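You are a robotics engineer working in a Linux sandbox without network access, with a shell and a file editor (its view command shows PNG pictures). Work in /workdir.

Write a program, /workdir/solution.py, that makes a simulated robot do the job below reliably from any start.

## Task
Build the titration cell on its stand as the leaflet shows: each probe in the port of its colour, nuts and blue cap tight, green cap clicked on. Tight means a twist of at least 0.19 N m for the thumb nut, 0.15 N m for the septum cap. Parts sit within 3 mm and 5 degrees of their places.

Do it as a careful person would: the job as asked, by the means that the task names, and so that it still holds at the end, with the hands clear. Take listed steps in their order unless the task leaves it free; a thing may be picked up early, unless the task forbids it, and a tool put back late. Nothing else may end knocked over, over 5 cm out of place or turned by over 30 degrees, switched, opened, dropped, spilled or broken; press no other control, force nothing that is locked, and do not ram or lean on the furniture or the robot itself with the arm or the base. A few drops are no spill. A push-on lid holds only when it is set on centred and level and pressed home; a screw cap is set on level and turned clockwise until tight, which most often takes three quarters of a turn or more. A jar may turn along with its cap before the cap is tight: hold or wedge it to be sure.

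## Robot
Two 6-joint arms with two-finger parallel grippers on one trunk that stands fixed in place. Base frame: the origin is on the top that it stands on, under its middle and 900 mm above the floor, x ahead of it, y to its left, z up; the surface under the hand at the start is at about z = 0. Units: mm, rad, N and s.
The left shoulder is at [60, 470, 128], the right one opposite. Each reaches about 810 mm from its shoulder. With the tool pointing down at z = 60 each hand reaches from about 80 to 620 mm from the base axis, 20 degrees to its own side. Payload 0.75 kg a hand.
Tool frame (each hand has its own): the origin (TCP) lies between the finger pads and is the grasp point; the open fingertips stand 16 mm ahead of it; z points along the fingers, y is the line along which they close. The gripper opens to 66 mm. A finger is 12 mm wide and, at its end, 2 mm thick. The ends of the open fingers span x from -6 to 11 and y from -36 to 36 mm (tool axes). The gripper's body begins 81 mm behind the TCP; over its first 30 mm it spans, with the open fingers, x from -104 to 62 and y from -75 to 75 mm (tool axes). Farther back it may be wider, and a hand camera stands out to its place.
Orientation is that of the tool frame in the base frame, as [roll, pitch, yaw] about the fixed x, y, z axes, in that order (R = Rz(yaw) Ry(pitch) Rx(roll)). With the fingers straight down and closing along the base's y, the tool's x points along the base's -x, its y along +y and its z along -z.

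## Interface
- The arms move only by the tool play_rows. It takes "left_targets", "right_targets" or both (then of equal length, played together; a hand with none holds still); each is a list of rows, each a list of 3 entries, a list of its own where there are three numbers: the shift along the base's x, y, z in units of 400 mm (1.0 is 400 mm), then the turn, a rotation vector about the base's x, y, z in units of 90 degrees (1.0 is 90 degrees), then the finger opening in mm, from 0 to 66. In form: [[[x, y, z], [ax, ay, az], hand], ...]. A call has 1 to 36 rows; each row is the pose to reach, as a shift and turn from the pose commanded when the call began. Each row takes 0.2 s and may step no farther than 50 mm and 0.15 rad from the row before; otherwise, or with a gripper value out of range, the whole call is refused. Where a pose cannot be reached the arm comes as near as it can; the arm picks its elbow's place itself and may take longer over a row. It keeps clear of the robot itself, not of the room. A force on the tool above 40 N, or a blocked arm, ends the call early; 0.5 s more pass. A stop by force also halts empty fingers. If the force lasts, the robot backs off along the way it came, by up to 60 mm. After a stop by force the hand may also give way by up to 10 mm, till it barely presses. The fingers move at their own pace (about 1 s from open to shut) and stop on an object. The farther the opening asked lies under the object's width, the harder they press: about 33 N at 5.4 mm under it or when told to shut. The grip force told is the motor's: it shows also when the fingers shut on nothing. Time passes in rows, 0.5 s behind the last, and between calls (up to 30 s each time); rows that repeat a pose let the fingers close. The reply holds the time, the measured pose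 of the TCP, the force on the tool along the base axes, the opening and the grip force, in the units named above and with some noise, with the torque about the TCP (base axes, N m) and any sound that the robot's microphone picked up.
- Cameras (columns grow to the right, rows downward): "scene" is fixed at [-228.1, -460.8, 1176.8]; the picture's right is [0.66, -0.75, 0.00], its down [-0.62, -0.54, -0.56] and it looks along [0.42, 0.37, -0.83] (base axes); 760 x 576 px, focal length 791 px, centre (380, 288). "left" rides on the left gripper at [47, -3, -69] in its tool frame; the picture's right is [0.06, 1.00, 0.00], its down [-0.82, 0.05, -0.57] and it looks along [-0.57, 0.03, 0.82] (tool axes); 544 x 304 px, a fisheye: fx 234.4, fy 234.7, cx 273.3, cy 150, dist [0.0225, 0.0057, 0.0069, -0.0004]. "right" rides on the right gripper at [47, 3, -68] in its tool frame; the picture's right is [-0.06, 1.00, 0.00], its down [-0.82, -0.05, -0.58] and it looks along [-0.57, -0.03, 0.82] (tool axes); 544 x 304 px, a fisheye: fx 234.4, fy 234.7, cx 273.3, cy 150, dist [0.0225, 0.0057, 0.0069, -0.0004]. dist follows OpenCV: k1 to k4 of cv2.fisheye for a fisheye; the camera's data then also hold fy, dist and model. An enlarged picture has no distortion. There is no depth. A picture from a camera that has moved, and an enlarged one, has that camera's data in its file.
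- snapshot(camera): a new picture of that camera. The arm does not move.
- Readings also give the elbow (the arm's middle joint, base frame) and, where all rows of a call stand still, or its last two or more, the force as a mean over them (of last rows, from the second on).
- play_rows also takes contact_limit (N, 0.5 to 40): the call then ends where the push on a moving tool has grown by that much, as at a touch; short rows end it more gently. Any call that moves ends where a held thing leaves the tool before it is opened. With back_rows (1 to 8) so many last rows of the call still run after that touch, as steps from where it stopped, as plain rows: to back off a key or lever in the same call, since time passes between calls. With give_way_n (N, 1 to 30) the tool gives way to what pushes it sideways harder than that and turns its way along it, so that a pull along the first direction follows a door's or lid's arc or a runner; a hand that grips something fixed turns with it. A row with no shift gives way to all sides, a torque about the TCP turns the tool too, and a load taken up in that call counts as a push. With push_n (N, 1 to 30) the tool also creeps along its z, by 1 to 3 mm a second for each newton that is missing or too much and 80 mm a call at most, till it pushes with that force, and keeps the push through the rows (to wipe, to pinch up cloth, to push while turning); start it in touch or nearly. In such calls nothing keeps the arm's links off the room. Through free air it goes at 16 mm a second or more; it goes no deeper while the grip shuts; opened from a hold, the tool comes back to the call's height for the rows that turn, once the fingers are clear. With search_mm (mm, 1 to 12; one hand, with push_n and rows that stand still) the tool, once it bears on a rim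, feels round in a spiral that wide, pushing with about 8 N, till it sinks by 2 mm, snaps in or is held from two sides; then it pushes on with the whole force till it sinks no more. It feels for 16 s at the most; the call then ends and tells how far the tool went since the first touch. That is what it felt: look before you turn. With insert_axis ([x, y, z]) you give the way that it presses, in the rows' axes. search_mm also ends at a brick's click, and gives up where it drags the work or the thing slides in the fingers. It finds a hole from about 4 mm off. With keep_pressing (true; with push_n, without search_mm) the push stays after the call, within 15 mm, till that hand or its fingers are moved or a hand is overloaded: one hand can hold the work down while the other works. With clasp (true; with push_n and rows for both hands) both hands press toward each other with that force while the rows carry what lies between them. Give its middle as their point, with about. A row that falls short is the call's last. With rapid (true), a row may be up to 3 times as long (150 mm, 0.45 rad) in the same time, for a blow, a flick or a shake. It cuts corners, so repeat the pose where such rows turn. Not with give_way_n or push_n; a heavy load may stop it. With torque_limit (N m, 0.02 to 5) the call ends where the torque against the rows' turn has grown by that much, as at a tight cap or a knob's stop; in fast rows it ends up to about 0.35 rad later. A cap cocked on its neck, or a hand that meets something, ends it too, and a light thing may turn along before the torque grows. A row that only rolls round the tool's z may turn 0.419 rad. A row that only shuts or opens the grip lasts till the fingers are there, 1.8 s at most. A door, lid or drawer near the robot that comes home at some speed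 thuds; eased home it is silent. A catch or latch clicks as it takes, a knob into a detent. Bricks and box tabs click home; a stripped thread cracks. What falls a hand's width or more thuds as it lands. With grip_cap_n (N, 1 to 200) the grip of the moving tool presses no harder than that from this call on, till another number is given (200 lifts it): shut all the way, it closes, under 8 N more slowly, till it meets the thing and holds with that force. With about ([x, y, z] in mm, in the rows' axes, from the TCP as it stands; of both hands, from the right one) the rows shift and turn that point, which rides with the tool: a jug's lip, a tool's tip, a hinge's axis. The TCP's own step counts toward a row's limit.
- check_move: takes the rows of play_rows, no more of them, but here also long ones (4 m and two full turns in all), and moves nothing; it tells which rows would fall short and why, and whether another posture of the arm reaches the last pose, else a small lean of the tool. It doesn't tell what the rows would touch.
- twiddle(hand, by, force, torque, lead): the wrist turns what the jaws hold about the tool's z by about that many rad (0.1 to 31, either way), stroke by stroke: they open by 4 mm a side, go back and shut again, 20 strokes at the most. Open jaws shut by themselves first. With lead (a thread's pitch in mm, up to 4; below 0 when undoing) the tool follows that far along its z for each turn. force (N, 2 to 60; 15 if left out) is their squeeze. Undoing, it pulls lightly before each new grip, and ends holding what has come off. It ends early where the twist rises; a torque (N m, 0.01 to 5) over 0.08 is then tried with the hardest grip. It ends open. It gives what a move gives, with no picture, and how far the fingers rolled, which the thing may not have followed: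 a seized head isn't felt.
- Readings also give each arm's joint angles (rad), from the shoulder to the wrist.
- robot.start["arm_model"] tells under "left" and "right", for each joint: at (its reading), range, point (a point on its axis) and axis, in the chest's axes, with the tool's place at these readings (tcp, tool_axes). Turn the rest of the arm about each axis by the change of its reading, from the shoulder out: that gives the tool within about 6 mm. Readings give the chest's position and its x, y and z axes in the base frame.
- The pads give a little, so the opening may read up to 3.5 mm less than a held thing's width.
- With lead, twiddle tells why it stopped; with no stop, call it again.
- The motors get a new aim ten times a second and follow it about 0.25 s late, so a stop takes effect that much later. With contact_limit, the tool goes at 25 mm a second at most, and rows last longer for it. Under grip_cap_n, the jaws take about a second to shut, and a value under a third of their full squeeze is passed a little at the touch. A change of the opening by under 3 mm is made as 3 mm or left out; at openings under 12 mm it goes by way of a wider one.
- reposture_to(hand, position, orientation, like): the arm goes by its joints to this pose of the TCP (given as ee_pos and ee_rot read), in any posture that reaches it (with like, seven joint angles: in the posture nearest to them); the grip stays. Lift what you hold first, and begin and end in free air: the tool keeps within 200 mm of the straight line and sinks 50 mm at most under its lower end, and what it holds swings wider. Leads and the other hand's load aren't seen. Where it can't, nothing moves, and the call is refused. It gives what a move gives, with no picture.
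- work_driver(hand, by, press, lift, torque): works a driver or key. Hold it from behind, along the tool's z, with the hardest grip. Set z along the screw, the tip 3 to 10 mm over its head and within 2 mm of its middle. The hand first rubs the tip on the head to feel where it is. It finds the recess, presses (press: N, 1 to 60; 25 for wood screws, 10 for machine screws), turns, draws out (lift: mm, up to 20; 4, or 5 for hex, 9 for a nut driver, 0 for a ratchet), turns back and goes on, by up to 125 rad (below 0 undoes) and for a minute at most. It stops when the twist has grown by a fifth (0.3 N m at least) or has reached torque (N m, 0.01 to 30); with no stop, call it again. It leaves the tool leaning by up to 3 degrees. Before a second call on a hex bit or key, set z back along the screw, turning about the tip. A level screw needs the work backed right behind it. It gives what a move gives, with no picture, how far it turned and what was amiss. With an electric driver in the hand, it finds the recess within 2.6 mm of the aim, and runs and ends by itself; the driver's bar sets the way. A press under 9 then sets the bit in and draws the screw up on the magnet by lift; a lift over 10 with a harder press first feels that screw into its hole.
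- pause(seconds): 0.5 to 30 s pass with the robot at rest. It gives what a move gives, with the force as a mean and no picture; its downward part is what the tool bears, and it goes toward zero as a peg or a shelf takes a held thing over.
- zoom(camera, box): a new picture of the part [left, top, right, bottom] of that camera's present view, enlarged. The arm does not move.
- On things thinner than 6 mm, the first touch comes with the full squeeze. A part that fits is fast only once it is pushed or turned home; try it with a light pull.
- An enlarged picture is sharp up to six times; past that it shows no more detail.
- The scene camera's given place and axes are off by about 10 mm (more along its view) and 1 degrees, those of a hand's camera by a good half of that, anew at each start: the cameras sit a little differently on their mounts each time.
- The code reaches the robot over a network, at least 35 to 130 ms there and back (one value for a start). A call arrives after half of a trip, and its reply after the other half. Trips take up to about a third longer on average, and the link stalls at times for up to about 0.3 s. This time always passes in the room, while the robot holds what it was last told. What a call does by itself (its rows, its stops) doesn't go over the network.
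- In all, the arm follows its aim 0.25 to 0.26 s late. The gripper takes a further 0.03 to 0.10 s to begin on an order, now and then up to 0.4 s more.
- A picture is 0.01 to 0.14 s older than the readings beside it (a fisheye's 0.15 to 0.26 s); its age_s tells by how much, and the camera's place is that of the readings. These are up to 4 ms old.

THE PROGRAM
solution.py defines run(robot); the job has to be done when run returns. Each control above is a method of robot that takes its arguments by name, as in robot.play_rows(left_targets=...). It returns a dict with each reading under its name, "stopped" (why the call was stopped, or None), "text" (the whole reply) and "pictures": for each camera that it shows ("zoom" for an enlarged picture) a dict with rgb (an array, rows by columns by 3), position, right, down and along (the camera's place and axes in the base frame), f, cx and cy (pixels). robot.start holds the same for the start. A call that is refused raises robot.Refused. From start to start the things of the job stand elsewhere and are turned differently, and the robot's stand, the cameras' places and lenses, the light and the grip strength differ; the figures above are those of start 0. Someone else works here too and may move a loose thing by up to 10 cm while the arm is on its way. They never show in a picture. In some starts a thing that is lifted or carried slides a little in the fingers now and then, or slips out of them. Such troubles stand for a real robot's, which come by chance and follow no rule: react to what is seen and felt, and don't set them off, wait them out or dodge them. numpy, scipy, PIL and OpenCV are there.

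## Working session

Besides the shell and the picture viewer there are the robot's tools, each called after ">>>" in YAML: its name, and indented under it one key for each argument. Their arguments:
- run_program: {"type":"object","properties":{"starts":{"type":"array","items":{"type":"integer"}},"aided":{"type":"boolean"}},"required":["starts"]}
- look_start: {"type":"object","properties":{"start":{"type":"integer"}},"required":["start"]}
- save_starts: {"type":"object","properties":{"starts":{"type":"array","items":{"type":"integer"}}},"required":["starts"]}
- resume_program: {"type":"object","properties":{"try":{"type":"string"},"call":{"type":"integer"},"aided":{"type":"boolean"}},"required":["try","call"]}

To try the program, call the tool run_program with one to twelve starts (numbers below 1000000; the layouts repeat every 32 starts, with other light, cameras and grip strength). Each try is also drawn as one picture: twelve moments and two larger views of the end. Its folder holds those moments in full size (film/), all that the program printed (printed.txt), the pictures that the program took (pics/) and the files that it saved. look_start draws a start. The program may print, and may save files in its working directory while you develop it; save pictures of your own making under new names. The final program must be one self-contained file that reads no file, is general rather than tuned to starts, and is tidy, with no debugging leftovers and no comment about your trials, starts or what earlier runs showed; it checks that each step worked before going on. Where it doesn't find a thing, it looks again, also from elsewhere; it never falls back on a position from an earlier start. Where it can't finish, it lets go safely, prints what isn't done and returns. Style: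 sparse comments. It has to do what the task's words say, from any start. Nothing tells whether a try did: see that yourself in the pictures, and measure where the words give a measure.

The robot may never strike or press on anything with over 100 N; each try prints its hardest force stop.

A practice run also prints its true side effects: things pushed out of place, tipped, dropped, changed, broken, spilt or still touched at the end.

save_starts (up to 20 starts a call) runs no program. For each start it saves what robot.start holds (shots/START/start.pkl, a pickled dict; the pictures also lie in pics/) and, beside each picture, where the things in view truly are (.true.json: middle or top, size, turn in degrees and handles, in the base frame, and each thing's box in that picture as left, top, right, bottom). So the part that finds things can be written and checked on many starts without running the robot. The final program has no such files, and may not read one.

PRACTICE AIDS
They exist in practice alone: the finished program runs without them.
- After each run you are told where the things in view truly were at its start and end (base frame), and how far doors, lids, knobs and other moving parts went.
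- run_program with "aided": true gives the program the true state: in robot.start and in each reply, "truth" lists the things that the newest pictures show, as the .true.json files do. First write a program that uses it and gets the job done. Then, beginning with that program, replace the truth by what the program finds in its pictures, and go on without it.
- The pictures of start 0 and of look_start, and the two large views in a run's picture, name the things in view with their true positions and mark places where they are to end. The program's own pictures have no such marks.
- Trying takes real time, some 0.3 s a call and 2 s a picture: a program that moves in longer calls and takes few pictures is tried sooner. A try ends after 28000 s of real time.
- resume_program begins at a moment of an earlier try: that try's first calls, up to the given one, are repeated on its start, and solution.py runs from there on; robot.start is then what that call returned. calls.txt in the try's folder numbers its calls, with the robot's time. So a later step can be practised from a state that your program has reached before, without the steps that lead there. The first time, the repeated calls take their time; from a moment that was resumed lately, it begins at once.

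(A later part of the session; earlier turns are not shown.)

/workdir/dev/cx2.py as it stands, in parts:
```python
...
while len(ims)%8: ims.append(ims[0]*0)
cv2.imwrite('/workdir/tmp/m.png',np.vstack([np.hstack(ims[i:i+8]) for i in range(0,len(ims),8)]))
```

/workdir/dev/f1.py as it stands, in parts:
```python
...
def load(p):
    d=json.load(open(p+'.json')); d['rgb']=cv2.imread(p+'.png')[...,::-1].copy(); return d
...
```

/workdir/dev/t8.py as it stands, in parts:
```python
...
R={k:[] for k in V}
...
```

```bash
cd /workdir; grep -n -i "nut" -A12 shots/27/pics/000_scene.true.json | head -120; cat dev/sv.py; head -5 runs/039_start27/calls.txt | cut -c1-250; awk '{print}' runs/039_start27/calls.txt | cut -c1-110 | sed -n '380,847p' | grep -n "" | awk 'NR%1==0' | grep -v "play_rows" | cut -c1-100 | awk 'NR%6==0' | head -70
```

```text
1:{"time_s": 0.0, "things": [{"name": "cell stirrer stand", "centre": [386.0, -60.0, 77.0], "size": [160.0, 170.0, 153.0], "yaw": -177.0, "tilt": 0, "foot_top_z": [0.0, 153.0], "box": [287, 224, 399, 339]}, {"name": "centring ring", "centre": [432.0, 132.0, 8.0], "size": [78.0, 78.0, 16.0], "yaw": 162.0, "tilt": 0, "foot_top_z": [0.0, 16.0], "box": [241, 327, 283, 363]}, {"name": "glass titration cell", "centre": [141.0, 44.0, 41.0], "size": [94.0, 94.0, 82.0], "yaw": -167.0, "tilt": 0, "foot_top_z": [0.0, 82.0], "box": [390, 340, 445, 403]}, {"name": "stirring cross", "centre": [95.0, -206.0, 6.0], "size": [38.0, 38.0, 12.0], "yaw": 5.0, "tilt": 0, "foot_top_z": [0.0, 12.0], "box": [495, 310, 514, 325]}, {"name": "seal ring", "centre": [161.0, 273.0, 6.0], "size": [100.0, 100.0, 12.0], "yaw": 128.0, "tilt": 0, "foot_top_z": [0.0, 12.0], "box": [293, 446, 357, 505]}, {"name": "cell head", "centre": [544.0, 298.0, 16.0], "size": [138.0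, 131.0, 32.0], "yaw": -62.0, "tilt": 0, "foot_top_z": [0.0, 32.0], "box": [153, 345, 196, 372]}, {"name": "rubber septum", "centre": [333.0, -335.0, 11.0], "size": [20.0, 20.0, 14.0], "yaw": 180.0, "tilt": 0, "foot_top_z": [4.0, 18.0], "box": [433, 233, 442, 242]}, {"name": "drying tube", "centre": [420.0, -270.0, 101.0], "size": [24.0, 24.0, 80.0], "yaw": -90.0, "tilt": 0, "foot_top_z": [61.0, 141.0], "box": [385, 189, 397, 218]}, {"name": "platinum electrode", "centre": [420.0, -370.0, 67.0], "size": [16.0, 16.0, 118.0], "yaw": -90.0, "tilt": 0, "foot_top_z": [8.0, 126.0], "box": [412, 175, 420, 216]}, {"name": "dosing tip", "centre": [420.0, -320.0, 63.0], "size": [14.0, 14.0, 110.0], "yaw": -90.0, "tilt": 0, "foot_top_z": [8.0, 118.0], "box": [400, 187, 407, 229]}, {"name": "drain tube", "centre": [420.0, -220.0, 63.0], "size": [14.0, 14.0, 110.0], "yaw": -90.0, "tilt": 0, "foot_top_z": [8.0, 118.0], "box": [374, 209, 380, 229]}, {"name": "thumb nut", "centre": [208.0, -190.0, 12.0], "size": [26.0, 26.0, 17.0], "yaw": -90.0, "tilt": 90, "foot_top_z": [-5.0, 29.0], "box": [447, 290, 459, 304]}, {"name": "thumb nut", "centre": [221.0, -319.0, 10.0], "size": [26.0, 26.0, 17.0], "yaw": -78.0, "tilt": 47, "foot_top_z": [-8.0, 28.0], "box": [472, 255, 484, 268]}, {"name": "thumb nut", "centre": [548.0, -403.0, 9.0], "size": [26.0, 26.0, 17.0], "yaw": 118.0, "tilt": 0, "foot_top_z": [0.0, 17.0], "box": [374, 187, 384, 197]}, {"name": "septum cap", "centre": [490.0, -236.0, 11.0], "size": [31.0, 31.0, 21.0], "yaw": -117.0, "tilt": 0, "foot_top_z": [0.0, 21.0], "box": [349, 227, 360, 242]}, {"name": "vent cap", "centre": [501.0, -348.0, 10.0], "size": [25.0, 25.0, 19.0], "yaw": 44.0, "tilt": 0, "foot_top_z": [0.0, 19.0], "box": [376, 205, 385, 215]}]}
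"""Replays the fixed part of the survey of runs with the present src."""
import sys,types,os,tempfile,glob,pickle,subprocess
from rp import *
def code():
    parts=[open(f).read() for f in sorted(glob.glob('/workdir/src/[0-9]*.py'))]+[open('/workdir/dev/log.py').read()]
    mod=types.ModuleType('solution'); sys.modules['solution']=mod; exec(compile('\n\n'.join(parts),'solution','exec'),mod.__dict__); return mod.__dict__
def survey(run,patch=None):
    calls,pics=files(run); os.chdir(tempfile.mkdtemp()); ns=code(); D=ns['D']
    if patch: patch(ns)
    start=dict(calls[0][2]); start['pictures']={c:picture('/workdir/runs/%s/pics/000_%s.png'%(run,c)) for c in('scene','left','right')}
    cur=[0]
    class R:
        Refused=type('Refused',(Exception,),{})
        def __getattr__(s,name):
            def f(**k):
                if name=='play_rows':
                    if cur[0]>=40: raise End
                    if calls[cur[0]][0]==name: cur[0]+=1
                    return dict(calls[cur[0]-1][2])
                while calls[cur[0]][0]=='play_rows': cur[0]+=1
                cur[0]+=1; n=cur[0]; c=calls[n-1]
                if n>41 or c[0]!=name or c[1].get('box')!=k.get('box'): raise End
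                rep=dict(c[2]); rep['pictures']={'zoom' if name=='zoom' else k['camera']:picture(pics[n])}; return rep
            return f
    r=R(); r.start=start; J=ns['Job'](ns['Proxy'](r))
    try: J.survey()
    except End: pass
    return ns,J,calls,cur[0]
def report(ns,J,calls,n):
    T=[]
    for c in calls[:60]:
        for u in c[2].get('truth') or []:
            if not any(v['name']==u['name'] and np.hypot(*np.subtract(v['centre'],u['centre'])[:2])<5 for v in T): T.append(u)
    o=[]
    for th in J.world.things:
        c=[u for u in T if ns['NAMES'].get(u['name'])==th.kind]
        if not th.known: o.append('UNKNOWN:'+th.kind); continue
        if th.credit<2: o.append('credit%d:%s'%(th.credit,th.kind))
        if not c: continue
        u=min(c,key=lambda u:np.linalg.norm(th.middle-u['centre'])); d=np.linalg.norm((th.middle-u['centre'])[:2])
        if d>(25 if th.kind=='head' else 12): o.append('OFF:%s %.0f'%(th.kind,d))
        if th.certainty<.5: o.append('%s %s'%(th.kind,th.votes.round(1)))
    L=J.world.leaflet; o.append('leaflet %s'%(None if L is None else np.r_[L[:2,3],ns['yaw_of'](L)*57.3,J.world.leaflet_score*100].round()))
    return n,' '.join(o)
if __name__=='__main__':
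    for run in sys.argv[1:]:
        false=[];ins=[];sur=[]
        def patch(ns):
            W=ns['World']; fl=W.find_leaflet; W.find_leaflet=lambda s:(s.leaflet_score<.6 or s.source=='scene' and s.picture.f<800) and fl(s); old=W.discover
            def d(self,th,*a):
                r=old(self,th,*a)
                if r: false.append((ns['D'].n,th.kind,th.middle))
                return r
            W.discover=d
            M=ns['Match']; ob=M.is_black; ac=W.accept
            def ib(self):
                uv,normals,scale,_=self.lay_out(); self.ins=np.median(self.picture.sample(uv-normals*3*np.median(scale)),axis=0).mean(); return ob(self)
            M.is_black=ib
            def acc(self,fr,m):
                if hasattr(m,'ins'): ins.append(int(m.ins))
                if sys._getframe(1).f_code.co_name=='discover': sur.append(int(m.surprise))
                return ac(self,fr,m)
            W.accept=acc
        ns,J,calls,n=survey(run,patch)
        bad=['%d:%s'%(k,kind) for k,kind,m in false if min(np.linalg.norm(t.middle-m) for t in J.world.things if t.kind==kind)>60]
        print(run,*report(ns,J,calls,n),'false',bad,'ins',max(ins),'sur',max(sur),'last',max(f[0] for f in false),flush=True)
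1 1.4 s play_rows
2 9.2 s play_rows
3 10.5 s play_rows
4 17.4 s play_rows
5 17.4 s snapshot
43:422 829.5 s zoom
94:473 938.3 s zoom
108:487 966.4 s zoom
120:499 990.5 s zoom
130:509 1007.4 s zoom
142:521 1032.5 s zoom
151:530 1047.2 s zoom
166:545 1084.5 s zoom
176:555 1103.0 s zoom
188:567 1127.4 s zoom
201:580 1154.6 s zoom
209:588 1165.0 s zoom
225:604 1205.0 s zoom
236:615 1225.6 s zoom
246:625 1244.6 s zoom
258:637 1270.8 s zoom
270:649 1298.9 s zoom
280:659 1316.5 s zoom
293:672 1344.1 s zoom
302:681 1359.1 s zoom
316:695 1392.0 s zoom
326:705 1408.9 s zoom
336:715 1427.0 s zoom
350:729 1462.0 s zoom
358:737 1472.1 s zoom
373:752 1508.9 s zoom
383:762 1527.4 s zoom
394:773 1545.6 s zoom
406:785 1568.1 s zoom
415:794 1581.6 s zoom
429:808 1617.8 s zoom
438:817 1635.7 s zoom
451:830 1660.4 s zoom
461:840 1682.9 s zoom
```

```bash
cd /workdir; cat src/20_vision.py; cat src/15_parts.py
```

```text
# ---------------------------------------------------------------- pictures

def balance_of(rgb):
    """Gains that turn the table, the most common bright surface, grey."""
    pixels = cv2.blur(rgb, (5, 5))[::4, ::4].reshape(-1, 3).astype(float) + 1
    level = pixels.mean(1)
    pixels = pixels[(level > np.percentile(level, 55)) & (pixels.max(1) < 252)]
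    return 1 / np.median(pixels / pixels.mean(1, keepdims=True), axis=0)


class Picture:
    def __init__(self, data, balance):
        axes = np.array([data["right"], data["down"], data["along"]]).T
        self.stated = pose(data["position"], Rotation.from_matrix(axes).as_rotvec())
        self.f = data["f"]
        self.centre = np.array([data["cx"], data["cy"]]) - .5
        self.size = np.array(data["rgb"].shape[1::-1])
        image = data["rgb"].astype(np.float32) * balance.astype(np.float32)
        self.levels = [cv2.GaussianBlur(image, (0, 0), .6)]
        for _ in range(4):
            self.levels.append(cv2.pyrDown(self.levels[-1]))

    def pixel(self, points):
        return points[..., :2] / np.maximum(points[..., 2:], 1) * self.f + self.centre

    def inside(self, uv, border=3):
        return ((uv > border) & (uv < self.size - border)).all(-1)

    def sample(self, uv, level=0):
        grid = (uv.reshape(len(uv), -1, 2) / 2 ** level).astype(np.float32, copy=False)
        out = cv2.remap(self.levels[level], grid, None, cv2.INTER_LINEAR,
                        borderMode=cv2.BORDER_REPLICATE)
        return out.reshape(*uv.shape[:-1], 3)

    def project(self, T, points, normals):
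        """Pixels, outward picture normals and pixels per mm of edge points."""
        points, normals = carry(T, points), (normals @ T[:3, :3].T)[:, :2]
        length = np.maximum(norm(normals, axis=1), 1e-6)
        return self.pixel(points), normals / length[:, None], self.f / np.maximum(points[:, 2], 1) / length

    def support(self, uv, normals, colours, gap, reverse=-1.0):
        """How clearly (-1 to 1) each edge shows at each of its places uv[edge, place]."""
        level = int(np.clip(np.log2(gap), 0, 4))
        across = (normals[:, None] * gap).astype(np.float32)
        inner, outer = self.sample(uv - across, level), self.sample(uv + across, level)
        step = ((inner - outer) @ colours[:, :, None].astype(np.float32))[..., 0]
        step = np.clip(step / (2 * (inner[..., 1] + outer[..., 1]) + 40), -1, 1)
        return np.maximum(step, -reverse * step)

    def find_edges(self, uv, normals, colours, reach, reverse):
        """Offsets along the normals to the best edges, and their strengths."""
        offsets = np.arange(-reach - 2, reach + 2.1, .5)
        line = uv[:, None] + normals[:, None] * offsets[:, None]
        along = normals[:, None, ::-1] * (1, -1)
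        profile = sum(self.sample(line + along * k) for k in (-1.2, 0, 1.2)) / 3
        step = ((profile[:, :-4] - profile[:, 4:]) @ colours[:, :, None])[..., 0]
        step = np.maximum(step, -reverse * step) / (2 * profile.mean((1, 2))[:, None] + 20)
        left, middle, right = step[:, :-2], step[:, 1:-1], step[:, 2:]
        offsets = offsets[3:-3]
        strength = np.where((middle >= left) & (middle > right), middle, 0).clip(0)
        best = np.arange(len(uv)), (np.sqrt(strength) * np.exp(-.7 * (offsets / reach) ** 2)).argmax(1)
        bend = np.minimum(left - 2 * middle + right, -1e-9)[best]
        return offsets[best[1]] + np.clip(.25 * (left - right)[best] / bend, -.5, .5), strength[best]


def in_view(picture, T, points, blockers):
    """Which points of a thing at T (camera frame) show in the picture."""
    points = carry(T, points)
    seen = picture.inside(picture.pixel(points)) & (points[:, 2] > 15)
    length = dot(points, points)

    def passes(body, place, grow):
        middle = carry(place, body.middle)
        miss = points * np.clip(points @ middle / length, 0, 1)[:, None] - middle
        return seen & (dot(miss, miss) < (body.radius + grow) ** 2)

    for shape, place, grow in blockers:
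        if seen.any() and passes(shape, place, grow).any():
            back = inv(place)
            for solid in shape.solids:
                near = passes(solid, place, grow)
                if near.any():
                    seen[near] = ~solid.hides(carry(back, points[near]), back[:3, 3], grow)
    return seen


class Match:
    """Fit of a shape to a picture, from a guess T (camera frame) with covariance spread."""

    def __init__(self, picture, shape, T, spread, blockers):
        self.picture, self.shape, self.guess, self.blockers = picture, shape, T, blockers
        self.spread = spread + np.diag([1e-10] * 3 + [1e-6] * 3)
        self.prior = np.linalg.inv(self.spread)
        self.twist, self.info = np.zeros(6), np.zeros((6, 6))
        self.score = self.shown = self.count = self.surprise = 0
        if not self.gather():
            return
        reach = self.shift()
        for k in range(6):
            if k in (0, 3) and not self.gather():
                return
            self.refine(max(1.5, reach * .62 ** k))
        self.score, self.surprise = self.fits.mean(), self.twist @ self.prior @ self.twist

    @property
    def T(self):
        return self.guess @ exp(self.twist)

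    def gather(self):
        edges = self.shape.outline(inv(self.T)[:3, 3], 260)
        seen = in_view(self.picture, self.T, edges[0], self.blockers)
        self.points, self.normals, self.colours = (e[seen] for e in edges)
        self.count, self.shown = seen.sum(), seen.sum() / max(len(seen), 1)
        return self.count >= 12

    def lay_out(self):
        uv, normals, scale = self.picture.project(self.T, self.points, self.normals)
        return uv, normals, scale, np.c_[cross(self.points, self.normals), self.normals] * scale[:, None]

    def is_black(self):
        uv, normals, scale, _ = self.lay_out()
        inside = np.median(self.picture.sample(uv - normals * 3 * np.median(scale)), axis=0)
        return np.ptp(inside) < .26 * inside.mean() + 5 and inside.mean() < 90

    def shift(self):
        """Slides the outline over the picture, in several sizes or turns if these are in doubt.
        Returns how far its edges may still be off."""
        uv, normals, _, J = self.lay_out()
        slide = np.linalg.solve(normals.T @ normals + np.eye(2) * .01, normals.T @ J)
        root = np.linalg.cholesky(self.spread)
        _, doubts, modes = np.linalg.svd((J - normals @ slide) @ root / np.sqrt(len(J)), full_matrices=False)
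        count = min(int(doubts[0] / 1.5), 4)
        mode = root @ modes[0] * (count > 0)
        doubts[0] /= 2 * count + 1
        reach, spread = np.clip(2.5 * norm(doubts), 2.5, 9), self.spread - np.outer(mode, mode) * .9
        cover = slide @ spread @ slide.T + np.eye(2) * .5
        span = np.minimum(3.5 * np.sqrt(np.diag(cover)), 110)
        if span.max() < 5 and not count:
            return max(reach, span.max())
        gap = np.clip(span.max() / 14, 1.3, min(4, np.ptp(uv, axis=0).max() / 7 + 1.3))
        gap = max(gap, doubts[0]) if count else gap
        steps = [np.arange(-(s // gap), s // gap + 1) * gap for s in span]
        grid = np.stack(np.meshgrid(*steps), -1).reshape(-1, 2)
        i, weight, best = thin(len(uv), 70), np.linalg.inv(cover), -np.inf
        for k in np.arange(-count, count + 1) * 2.8 / (count + .5):
            uv, normals, _ = self.picture.project(self.guess @ exp(mode * k), self.points[i], self.normals[i])
            score = self.picture.support(uv[:, None] + grid, normals, self.colours[i], gap, self.shape.reverse).mean(0)
            score -= .008 * (dot(grid @ weight, grid) + k * k)
            if score.max() > best:
                best, self.twist = score.max(), mode * k + spread @ slide.T @ weight @ grid[score.argmax()]
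        return max(reach, 1.5 * gap)

    def refine(self, reach):
        uv, normals, scale, J = self.lay_out()
        offset, strength = self.picture.find_edges(uv, normals, self.colours, reach, self.shape.reverse)
        noise = np.hypot(max(.25, reach / 6), .1 * scale)
        trust = np.clip(strength, 0, 1) * (strength > .3) / noise ** 2 * min(1, 24 / len(uv))
        # A seventh unknown takes up that edges show a little outside or inside their places.
        J = np.c_[J, np.hypot(.2, .08 * scale)]
        prior = np.eye(7)
        prior[:6, :6] = self.prior
        step = np.zeros(7)
        for k in range(5):
            miss = offset - J @ step
            weight = trust / (1 + (miss / np.maximum(2 * noise, reach / (k + 1))) ** 2) ** 2
            H = J.T @ (J * weight[:, None])
            step = np.linalg.solve(H + prior, J.T @ (weight * offset) - prior[:, :6] @ self.twist)
        self.twist = self.twist + step[:6]
        self.info = H[:6, :6] - np.outer(H[6, :6], H[6, :6]) / (H[6, 6] + 1)
        self.fits = np.clip(strength / .7, 0, 1) * (abs(offset - J @ step) < np.maximum(.8, .4 * scale))


# ---------------------------------------------------------------- the parts

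DECK, HEAD_HEIGHT, ROD_TOP, PLATE, RACK_TOP = 36.0, 125.0, 153.0, 14.4, 74.5
RODS = [polar(66, a * DEG)[:2] for a in (90, 210, 330)]
PORTS = {name: polar(30, a * DEG)[:2] for name, a in
         (("electrode", 45), ("drying tube", 135), ("dosing tip", 225), ("drain tube", 315))}
PORT_MARKS = [mark for at, colour, inner in zip(PORTS.values(), (BLUE, GREEN, YELLOW, RED), (7.5, 8.5, 6, 6))
              for mark in (rim(inner + 4, PLATE, colour, at), rim(inner, PLATE, colour, at, (-1, 0)))]
SLOTS = {"drain tube": (-75, 80, 8), "drying tube": (-25, 80, 61),
         "dosing tip": (25, 80, 8), "electrode": (75, 80, 8)}


def stand_shape():
    solids = [block((-80, 80), (-85, 85), (0, DECK), BEIGE, 3.8),
              lathe([(46.2, DECK), (46.2, DECK + 6)], SLATE, bore=39.2, lip=(0, 2))]
    solids += [lathe([(3, DECK), (3, ROD_TOP - 2), (1.8, ROD_TOP)], STEEL, at) for at in RODS]
    return Shape(solids, turn=2 * np.pi)


def head_shape():
    plan = np.array([carry(rot(a * DEG * EZ), [x, y, 0])[:2] for a in (0, 120, 240)
                     for x, y in ((3.2, 77.6), (-3.2, 77.6), (8.6, 74.4), (-8.6, 74.4), (0, -53))])
    plate = Solid([(x, y, z) for x, y in plan for z in (0, PLATE)], GREY)
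    return Shape([plate, drum(10.5, PLATE - 1, 32, .8)], PORT_MARKS, 2 * np.pi)


def rack_shape():
    legs = [block((x - 3.8, x + 3.8), (60.3, 99.7), (3, 60), GREY) for x in (-101, 101)]
    return Shape([block((-125, 125), (-110, 110), (0, 3), GREY),
                  block((-104.8, 104.8), (60.3, 99.7), (59, RACK_TOP), GREY, 1), *legs], turn=2 * np.pi)


def glass_shape(colour):
    return Shape([lathe([(29.2, 19), (47.2, 40), (47.2, 81.3)], colour),
                  lathe([(29.2, 0), (29.2, 19)], colour)])


def bars(length, width, zs, colour, bevel):
    return [block((-length, length), (-width, width), zs, colour, bevel, rot(EZ * yaw)) for yaw in (0, np.pi / 2)]


def tube_probe(colour):
    return Shape([lathe([(7.05, 66), (7.05, 108.5), (5.55, 110)], colour), drum(2, 0, 66, .5)])


def drying_tube_shape():
    solids = [lathe([(12.1, 16.2), (12.1, 26.7)], GREEN), lathe([(12.1, 26.7), (12.1, 67)], ORANGE),
              drum(12, 66.8, 71, .1), drum(8.7, 71, 80, .5), drum(6.5, 0, 16, .5)]
    return Shape(solids, [rim(12.1, z, colour, out=(0, 1), faces=((1, 0), (-1, 0)))
                          for z, colour in ((26.7, GREEN), (66.9, ORANGE))])


SHAPES = {
    "stand": stand_shape(),
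    "rack": rack_shape(),
    "head": head_shape(),
    "seal ring": Shape([drum(50, 7, 12, .6, ORANGE, bore=39), drum(42.6, 0, 7, .6, ORANGE, bore=39)]),
    "centring ring": Shape([drum(38.8, 0, 16, 1, BLACK, bore=30.65, lip=(1.45, 1.45))]),
    "glass": glass_shape(GLASS),
    "blue cap": Shape([drum(15.65, 0, 21.2, 1, BLUE)], [rim(5.4, 21.2, BLACK)]),
    "green cap": Shape([lathe([(12, 0), (12.4, .5), (12.4, 13.3), (10.6, 15.1)], GREEN),
                        drum(3, 15, 19, .8, GREEN)]),
    "septum": Shape([drum(9.7, 6.1, 14, .7, RED), drum(6.1, 0, 6.1, 1.1, RED)]),
    "nut": Shape([drum(13.2, 6, 17, .85, SOOT), drum(7, 0, 6, .3)], [rim(3.3, 17, BLACK)]),
    "cross": Shape(bars(18.3, 4.3, (9.5, 11.5), WHITE, .9) + bars(19, 5, (0, 9), None, 1), turn=np.pi / 2),
    "drain tube": tube_probe(RED),
    "dosing tip": tube_probe(YELLOW),
    "electrode": Shape([lathe([(8, 66), (8, 107), (6.9, 108.1)], BLUE), drum(4.8, 108, 118, .8),
                        drum(5, 0, 66, .5)]),
    "drying tube": drying_tube_shape(),
}
# What a hand's camera sees of the cross on the table and in the glass, and of the glass: its rim or mirroring floor.
CROSS_NEAR = Shape(bars(19, 5, (0, 12), WHITE, 2.8), reverse=.5)
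CROSS_TOP = Shape(bars(17.6, 3.6, (10.5, 11), WHITE, .2), trim=lambda p: abs(p[:, :2]).max(1) > 4.4)
GLASS_RIM = Shape([drum(5, 0, 1, .1)], [rim(47.2, 81.3, GLASS * 1.5)])
GLASS_FLOOR = Shape([drum(5, 0, 1, .1)], [rim(26.8, 4, .3 * GREY - BEIGE)])
# The foot of a probe does not show against its port, which has the same colour.
PROBE_TOPS = {kind: Shape(SHAPES[kind].solids, trim=lambda p: p[:, 2] > 84)
              for kind in ("drain tube", "dosing tip", "electrode")}
# From how many sides a body looks alike, and the finer marks that tell these apart.
TELLTALES = {"stand": (4, Shape(SHAPES["stand"].solids[2:])), "head": (3, Shape(SHAPES["head"].solids[1:], PORT_MARKS))}
```

```bash
cd /workdir; cat > dev/tilts.py <<'E'
import json,glob,os
n=0
for d in sorted(glob.glob('/workdir/shots/*'),key=lambda d:int(os.path.basename(d))):
    T={}
    for f in glob.glob(d+'/pics/*.true.json'):
        for t in json.load(open(f))['things']: T[t['name'],tuple(t['centre'])]=t
    n+=1; s=int(os.path.basename(d))
    o=[(t['name'],t['centre'],t['tilt']) for t in T.values() if t['tilt']>3]
    if o: print(s,s%32,o)
print(n, sorted(int(os.path.basename(d)) for d in glob.glob('/workdir/shots/*')))
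E
python dev/tilts.py
```

```text
0 0 [('stirring cross', [361.0, -236.0, 8.0], 7), ('septum cap', [290.0, 41.0, 13.0], 11)]
1 1 [('septum cap', [212.0, -143.0, 13.0], 11)]
15 15 [('stirring cross', [621.0, 217.0, 9.0], 8)]
19 19 [('septum cap', [328.0, -410.0, 14.0], 16)]
27 27 [('thumb nut', [208.0, -190.0, 12.0], 90), ('thumb nut', [221.0, -319.0, 10.0], 47)]
59 27 [('thumb nut', [208.0, -190.0, 12.0], 90), ('thumb nut', [221.0, -319.0, 10.0], 47)]
91 27 [('thumb nut', [208.0, -190.0, 12.0], 90), ('thumb nut', [221.0, -319.0, 10.0], 47)]
23 [0, 1, 2, 3, 4, 5, 6, 7, 8, 9, 10, 11, 12, 13, 14, 15, 16, 17, 18, 19, 27, 59, 91]
```

>>> save_starts:
  starts: [20,21,22,23,24,25,26,28,29,30,31,123,155,187,219,1019,32027,64027]

```text
shots/20: start.pkl, pics/000_scene.true.json, pics/000_right.true.json, pics/000_left.true.json
shots/21: start.pkl, pics/000_scene.true.json, pics/000_right.true.json, pics/000_left.true.json
shots/22: start.pkl, pics/000_scene.true.json, pics/000_right.true.json, pics/000_left.true.json
shots/23: start.pkl, pics/000_scene.true.json, pics/000_right.true.json, pics/000_left.true.json
shots/24: start.pkl, pics/000_scene.true.json, pics/000_right.true.json, pics/000_left.true.json
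shots/25: start.pkl, pics/000_scene.true.json, pics/000_right.true.json, pics/000_left.true.json
shots/26: start.pkl, pics/000_scene.true.json, pics/000_right.true.json, pics/000_left.true.json
shots/28: start.pkl, pics/000_scene.true.json, pics/000_right.true.json, pics/000_left.true.json
shots/29: start.pkl, pics/000_scene.true.json, pics/000_right.true.json, pics/000_left.true.json
shots/30: start.pkl, pics/000_scene.true.json, pics/000_right.true.json, pics/000_left.true.json
shots/31: start.pkl, pics/000_scene.true.json, pics/000_right.true.json, pics/000_left.true.json
shots/123: start.pkl, pics/000_scene.true.json, pics/000_right.true.json, pics/000_left.true.json
shots/155: start.pkl, pics/000_scene.true.json, pics/000_right.true.json, pics/000_left.true.json
shots/187: start.pkl, pics/000_scene.true.json, pics/000_right.true.json, pics/000_left.true.json
shots/219: start.pkl, pics/000_scene.true.json, pics/000_right.true.json, pics/000_left.true.json
shots/1019: start.pkl, pics/000_scene.true.json, pics/000_right.true.json, pics/000_left.true.json
shots/32027: start.pkl, pics/000_scene.true.json, pics/000_right.true.json, pics/000_left.true.json
shots/64027: start.pkl, pics/000_scene.true.json, pics/000_right.true.json, pics/000_left.true.json
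```

>>> look_start:
  start: 27

```text
t: 0.0
left_ee_pos: [396.3, 470.9, 255.0]
left_ee_rot: [-3.141, -0.014, -3.141]
left_ft_force: [0.3, -0.2, 0.4]
left_moment: [0.01, 0.0, -0.02]
left_width: 66.0
left_grasp_force: 0.1
left_joint angles: [-0.002, -0.065, 0.0, 1.557, 0.0, 1.665, -0.003]
left_elbow: [99.8, 469.9, 431.1]
right_ee_pos: [322.1, -382.7, 259.8]
right_ee_rot: [-3.137, -0.011, 3.141]
right_ft_force: [-0.3, 0.2, 0.4]
right_moment: [-0.01, 0.0, 0.02]
right_width: 66.0
right_grasp_force: 0.2
right_joint angles: [0.323, -0.262, 0.0, 1.745, -0.002, 1.67, 0.321]
right_elbow: [41.1, -476.0, 433.0]
chest position: [-0.2, 0.0, 128.0]
chest axes: [[1.0, -0.0002, 0.0], [0.0002, 1.0, 0.0], [0.0, 0.0, 1.0]]
pictures: runs/042_start27/pics/000_scene.png, runs/042_start27/pics/000_right.png, runs/042_start27/pics/000_left.png
```

```bash
cd /workdir; python dev/tilts.py; cat > dev/cmp.py <<'E'
import json,glob,sys
for s in sys.argv[1:]:
    T={}
    for f in glob.glob('/workdir/shots/%s/pics/*.true.json'%s):
        for t in json.load(open(f))['things']: T[t['name'],tuple(t['centre'])]=t
    print(s,[(t['name'][:12],[int(v) for v in t['centre']]) for t in T.values() if t['name'] in('thumb nut','septum cap','vent cap','rubber septum','stirring cross','cell stirrer stand')])
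E
python dev/cmp.py 27 59 123 155 1019 32027 64027; python - <<'E'
import json,glob,cv2,numpy as np
# crops of the nut in survey pictures
for f in sorted(glob.glob('/workdir/runs/039_start27/pics/0[0-5]*_zoom.json'))[:20]:
    d=json.load(open(f)); R=np.array([d['right'],d['down'],d['along']]); 
    o=[]
    for P in ([208,-190,12],[221,-319,10]):
        p=R@(np.array(P)-d['position']); o.append((p[:2]/p[2]*d['f']+[d['cx'],d['cy']]).round().tolist()+[round(p[2])])
    print(f[-14:],d['cx'],d['cy'],round(d['f']),o)
E
```

```text
0 0 [('stirring cross', [361.0, -236.0, 8.0], 7), ('septum cap', [290.0, 41.0, 13.0], 11)]
1 1 [('septum cap', [212.0, -143.0, 13.0], 11)]
15 15 [('stirring cross', [621.0, 217.0, 9.0], 8)]
19 19 [('septum cap', [328.0, -410.0, 14.0], 16)]
20 20 [('rubber septum', [412.0, 10.0, 8.0], 58)]
25 25 [('stirring cross', [588.0, 232.0, 9.0], 7)]
27 27 [('thumb nut', [208.0, -190.0, 12.0], 90), ('thumb nut', [221.0, -319.0, 10.0], 47)]
28 28 [('stirring cross', [212.0, -134.0, 8.0], 6)]
59 27 [('thumb nut', [208.0, -190.0, 12.0], 90), ('thumb nut', [221.0, -319.0, 10.0], 47)]
91 27 [('thumb nut', [208.0, -190.0, 12.0], 90), ('thumb nut', [221.0, -319.0, 10.0], 47)]
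123 27 [('thumb nut', [208.0, -190.0, 12.0], 90), ('thumb nut', [221.0, -319.0, 10.0], 47)]
155 27 [('thumb nut', [208.0, -190.0, 12.0], 90), ('thumb nut', [221.0, -319.0, 10.0], 47)]
187 27 [('thumb nut', [208.0, -190.0, 12.0], 90), ('thumb nut', [221.0, -319.0, 10.0], 47)]
219 27 [('thumb nut', [208.0, -190.0, 12.0], 90), ('thumb nut', [221.0, -319.0, 10.0], 47)]
1019 27 [('thumb nut', [208.0, -190.0, 12.0], 90), ('thumb nut', [221.0, -319.0, 10.0], 47)]
32027 27 [('thumb nut', [208.0, -190.0, 12.0], 90), ('thumb nut', [221.0, -319.0, 10.0], 47)]
64027 27 [('thumb nut', [208.0, -190.0, 12.0], 90), ('thumb nut', [221.0, -319.0, 10.0], 47)]
41 [0, 1, 2, 3, 4, 5, 6, 7, 8, 9, 10, 11, 12, 13, 14, 15, 16, 17, 18, 19, 20, 21, 22, 23, 24, 25, 26, 27, 28, 29, 30, 31, 59, 91, 123, 155, 187, 219, 1019, 32027, 64027]
27 [('cell stirrer', [386, -60, 77]), ('stirring cro', [95, -206, 6]), ('rubber septu', [333, -335, 11]), ('thumb nut', [208, -190, 12]), ('thumb nut', [221, -319, 10]), ('thumb nut', [548, -403, 9]), ('septum cap', [490, -236, 11]), ('vent cap', [501, -348, 10])]
59 [('cell stirrer', [386, -60, 77]), ('stirring cro', [95, -206, 6]), ('rubber septu', [333, -335, 11]), ('thumb nut', [208, -190, 12]), ('thumb nut', [221, -319, 10]), ('thumb nut', [548, -403, 9]), ('septum cap', [490, -236, 11]), ('vent cap', [501, -348, 10])]
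123 [('cell stirrer', [386, -60, 77]), ('stirring cro', [95, -206, 6]), ('rubber septu', [333, -335, 11]), ('thumb nut', [208, -190, 12]), ('thumb nut', [221, -319, 10]), ('thumb nut', [548, -403, 9]), ('septum cap', [490, -236, 11]), ('vent cap', [501, -348, 10])]
155 [('cell stirrer', [386, -60, 77]), ('stirring cro', [95, -206, 6]), ('rubber septu', [333, -335, 11]), ('thumb nut', [208, -190, 12]), ('thumb nut', [221, -319, 10]), ('thumb nut', [548, -403, 9]), ('septum cap', [490, -236, 11]), ('vent cap', [501, -348, 10])]
1019 [('cell stirrer', [386, -60, 77]), ('stirring cro', [95, -206, 6]), ('rubber septu', [333, -335, 11]), ('thumb nut', [208, -190, 12]), ('thumb nut', [221, -319, 10]), ('thumb nut', [548, -403, 9]), ('septum cap', [490, -236, 11]), ('vent cap', [501, -348, 10])]
32027 [('cell stirrer', [386, -60, 77]), ('stirring cro', [95, -206, 6]), ('rubber septu', [333, -335, 11]), ('thumb nut', [208, -190, 12]), ('thumb nut', [221, -319, 10]), ('thumb nut', [548, -403, 9]), ('septum cap', [490, -236, 11]), ('vent cap', [501, -348, 10])]
64027 [('cell stirrer', [386, -60, 77]), ('stirring cro', [95, -206, 6]), ('rubber septu', [333, -335, 11]), ('thumb nut', [208, -190, 12]), ('thumb nut', [221, -319, 10]), ('thumb nut', [548, -403, 9]), ('septum cap', [490, -236, 11]), ('vent cap', [501, -348, 10])]
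/008_zoom.json 580.0 516.0 1239 [[733.0, 529.0, 1240], [784.0, 457.0, 1323]]
/010_zoom.json 100.0 316.0 1239 [[253.0, 329.0, 1240], [304.0, 257.0, 1323]]
/011_zoom.json 640.0 176.0 1239 [[793.0, 189.0, 1240], [844.0, 117.0, 1323]]
/013_zoom.json 180.0 0.0 1239 [[333.0, 13.0, 1240], [384.0, -59.0, 1323]]
/016_zoom.json 274.9 390.7 260 [[-128.0, 385.0, 447], [-152.0, 415.0, 489]]
/019_zoom.json 274.9 390.7 260 [[43842.0, 28299.0, -4], [-14318.0, -7265.0, 14]]
/022_zoom.json 274.9 390.7 260 [[-687.0, -1001.0, 90], [-2213.0, -2621.0, 46]]
/025_zoom.json 274.9 390.7 260 [[-84.0, 174.0, 302], [-75.0, 245.0, 381]]
/028_zoom.json 274.9 390.7 260 [[230.0, 305.0, 452], [223.0, 352.0, 558]]
/031_zoom.json 274.9 390.7 260 [[462.0, 412.0, 453], [501.0, 446.0, 494]]
/038_zoom.json 274.9 390.7 260 [[538.0, 279.0, 348], [461.0, 239.0, 323]]
/040_zoom.json 274.9 390.7 260 [[-1785.0, 3484.0, -34], [-1138.0, 4513.0, -26]]
/044_zoom.json 274.9 390.7 260 [[308.0, 23.0, 219], [213.0, 163.0, 279]]
/047_zoom.json 274.9 390.7 260 [[721.0, -832.0, 76], [648.0, -6323.0, 15]]
/049_zoom.json 274.9 390.7 260 [[199.0, -313.0, 131], [-469.0, -2956.0, 33]]
/052_zoom.json 274.9 390.7 260 [[257.0, 244.0, 325], [338.0, 141.0, 276]]
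/057_zoom.json 722.4 202.4 2587 [[1041.0, 230.0, 1240], [1147.0, 80.0, 1323]]
```

```bash
cd /workdir; cat > dev/crops.py <<'E'
"""crops.py RUN x y z [from to] : crops round a point of all pictures of a run that show it."""
import json,glob,cv2,sys,numpy as np
run=sys.argv[1]; P=np.array(sys.argv[2:5],float); a,b=map(int,sys.argv[5:7]); size=float(sys.argv[7]) if len(sys.argv)>7 else 45
out=[]
for f in sorted(glob.glob('/workdir/runs/%s/pics/*_zoom.json'%run),key=lambda f:int(f.split('/')[-1].split('_')[0])):
    n=int(f.split('/')[-1].split('_')[0])
    if not a<=n<=b: continue
    d=json.load(open(f)); R=np.array([d['right'],d['down'],d['along']]); p=R@(P-d['position'])
    if p[2]<20: continue
    uv=p[:2]/p[2]*d['f']+[d['cx'],d['cy']]; im=cv2.imread(f[:-4]+'png'); r=size*d['f']/p[2]
    if not(0<uv[0]<im.shape[1] and 0<uv[1]<im.shape[0]): continue
    s=100/r; M=np.array([[s,0,100-s*uv[0]],[0,s,100-s*uv[1]]]); c=cv2.warpAffine(im,M,(200,200),flags=cv2.INTER_CUBIC)
    cv2.putText(c,'%d %.0f'%(n,p[2]),(2,14),0,.5,(0,255,255),1); out.append(c)
out=out[:48]; out+=[np.zeros((200,200,3),np.uint8)]*(-len(out)%8)
cv2.imwrite(sys.argv[8] if len(sys.argv)>8 else '/workdir/tmp/m.png',np.vstack([np.hstack(out[i:i+8]) for i in range(0,len(out),8)])); print(len(out))
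E
python dev/crops.py 039_start27 221 -319 10 0 560 45 tmp/m1.png; python dev/crops.py 039_start27 208 -190 12 0 560 45 tmp/m2.png
```

```text
48
48
```

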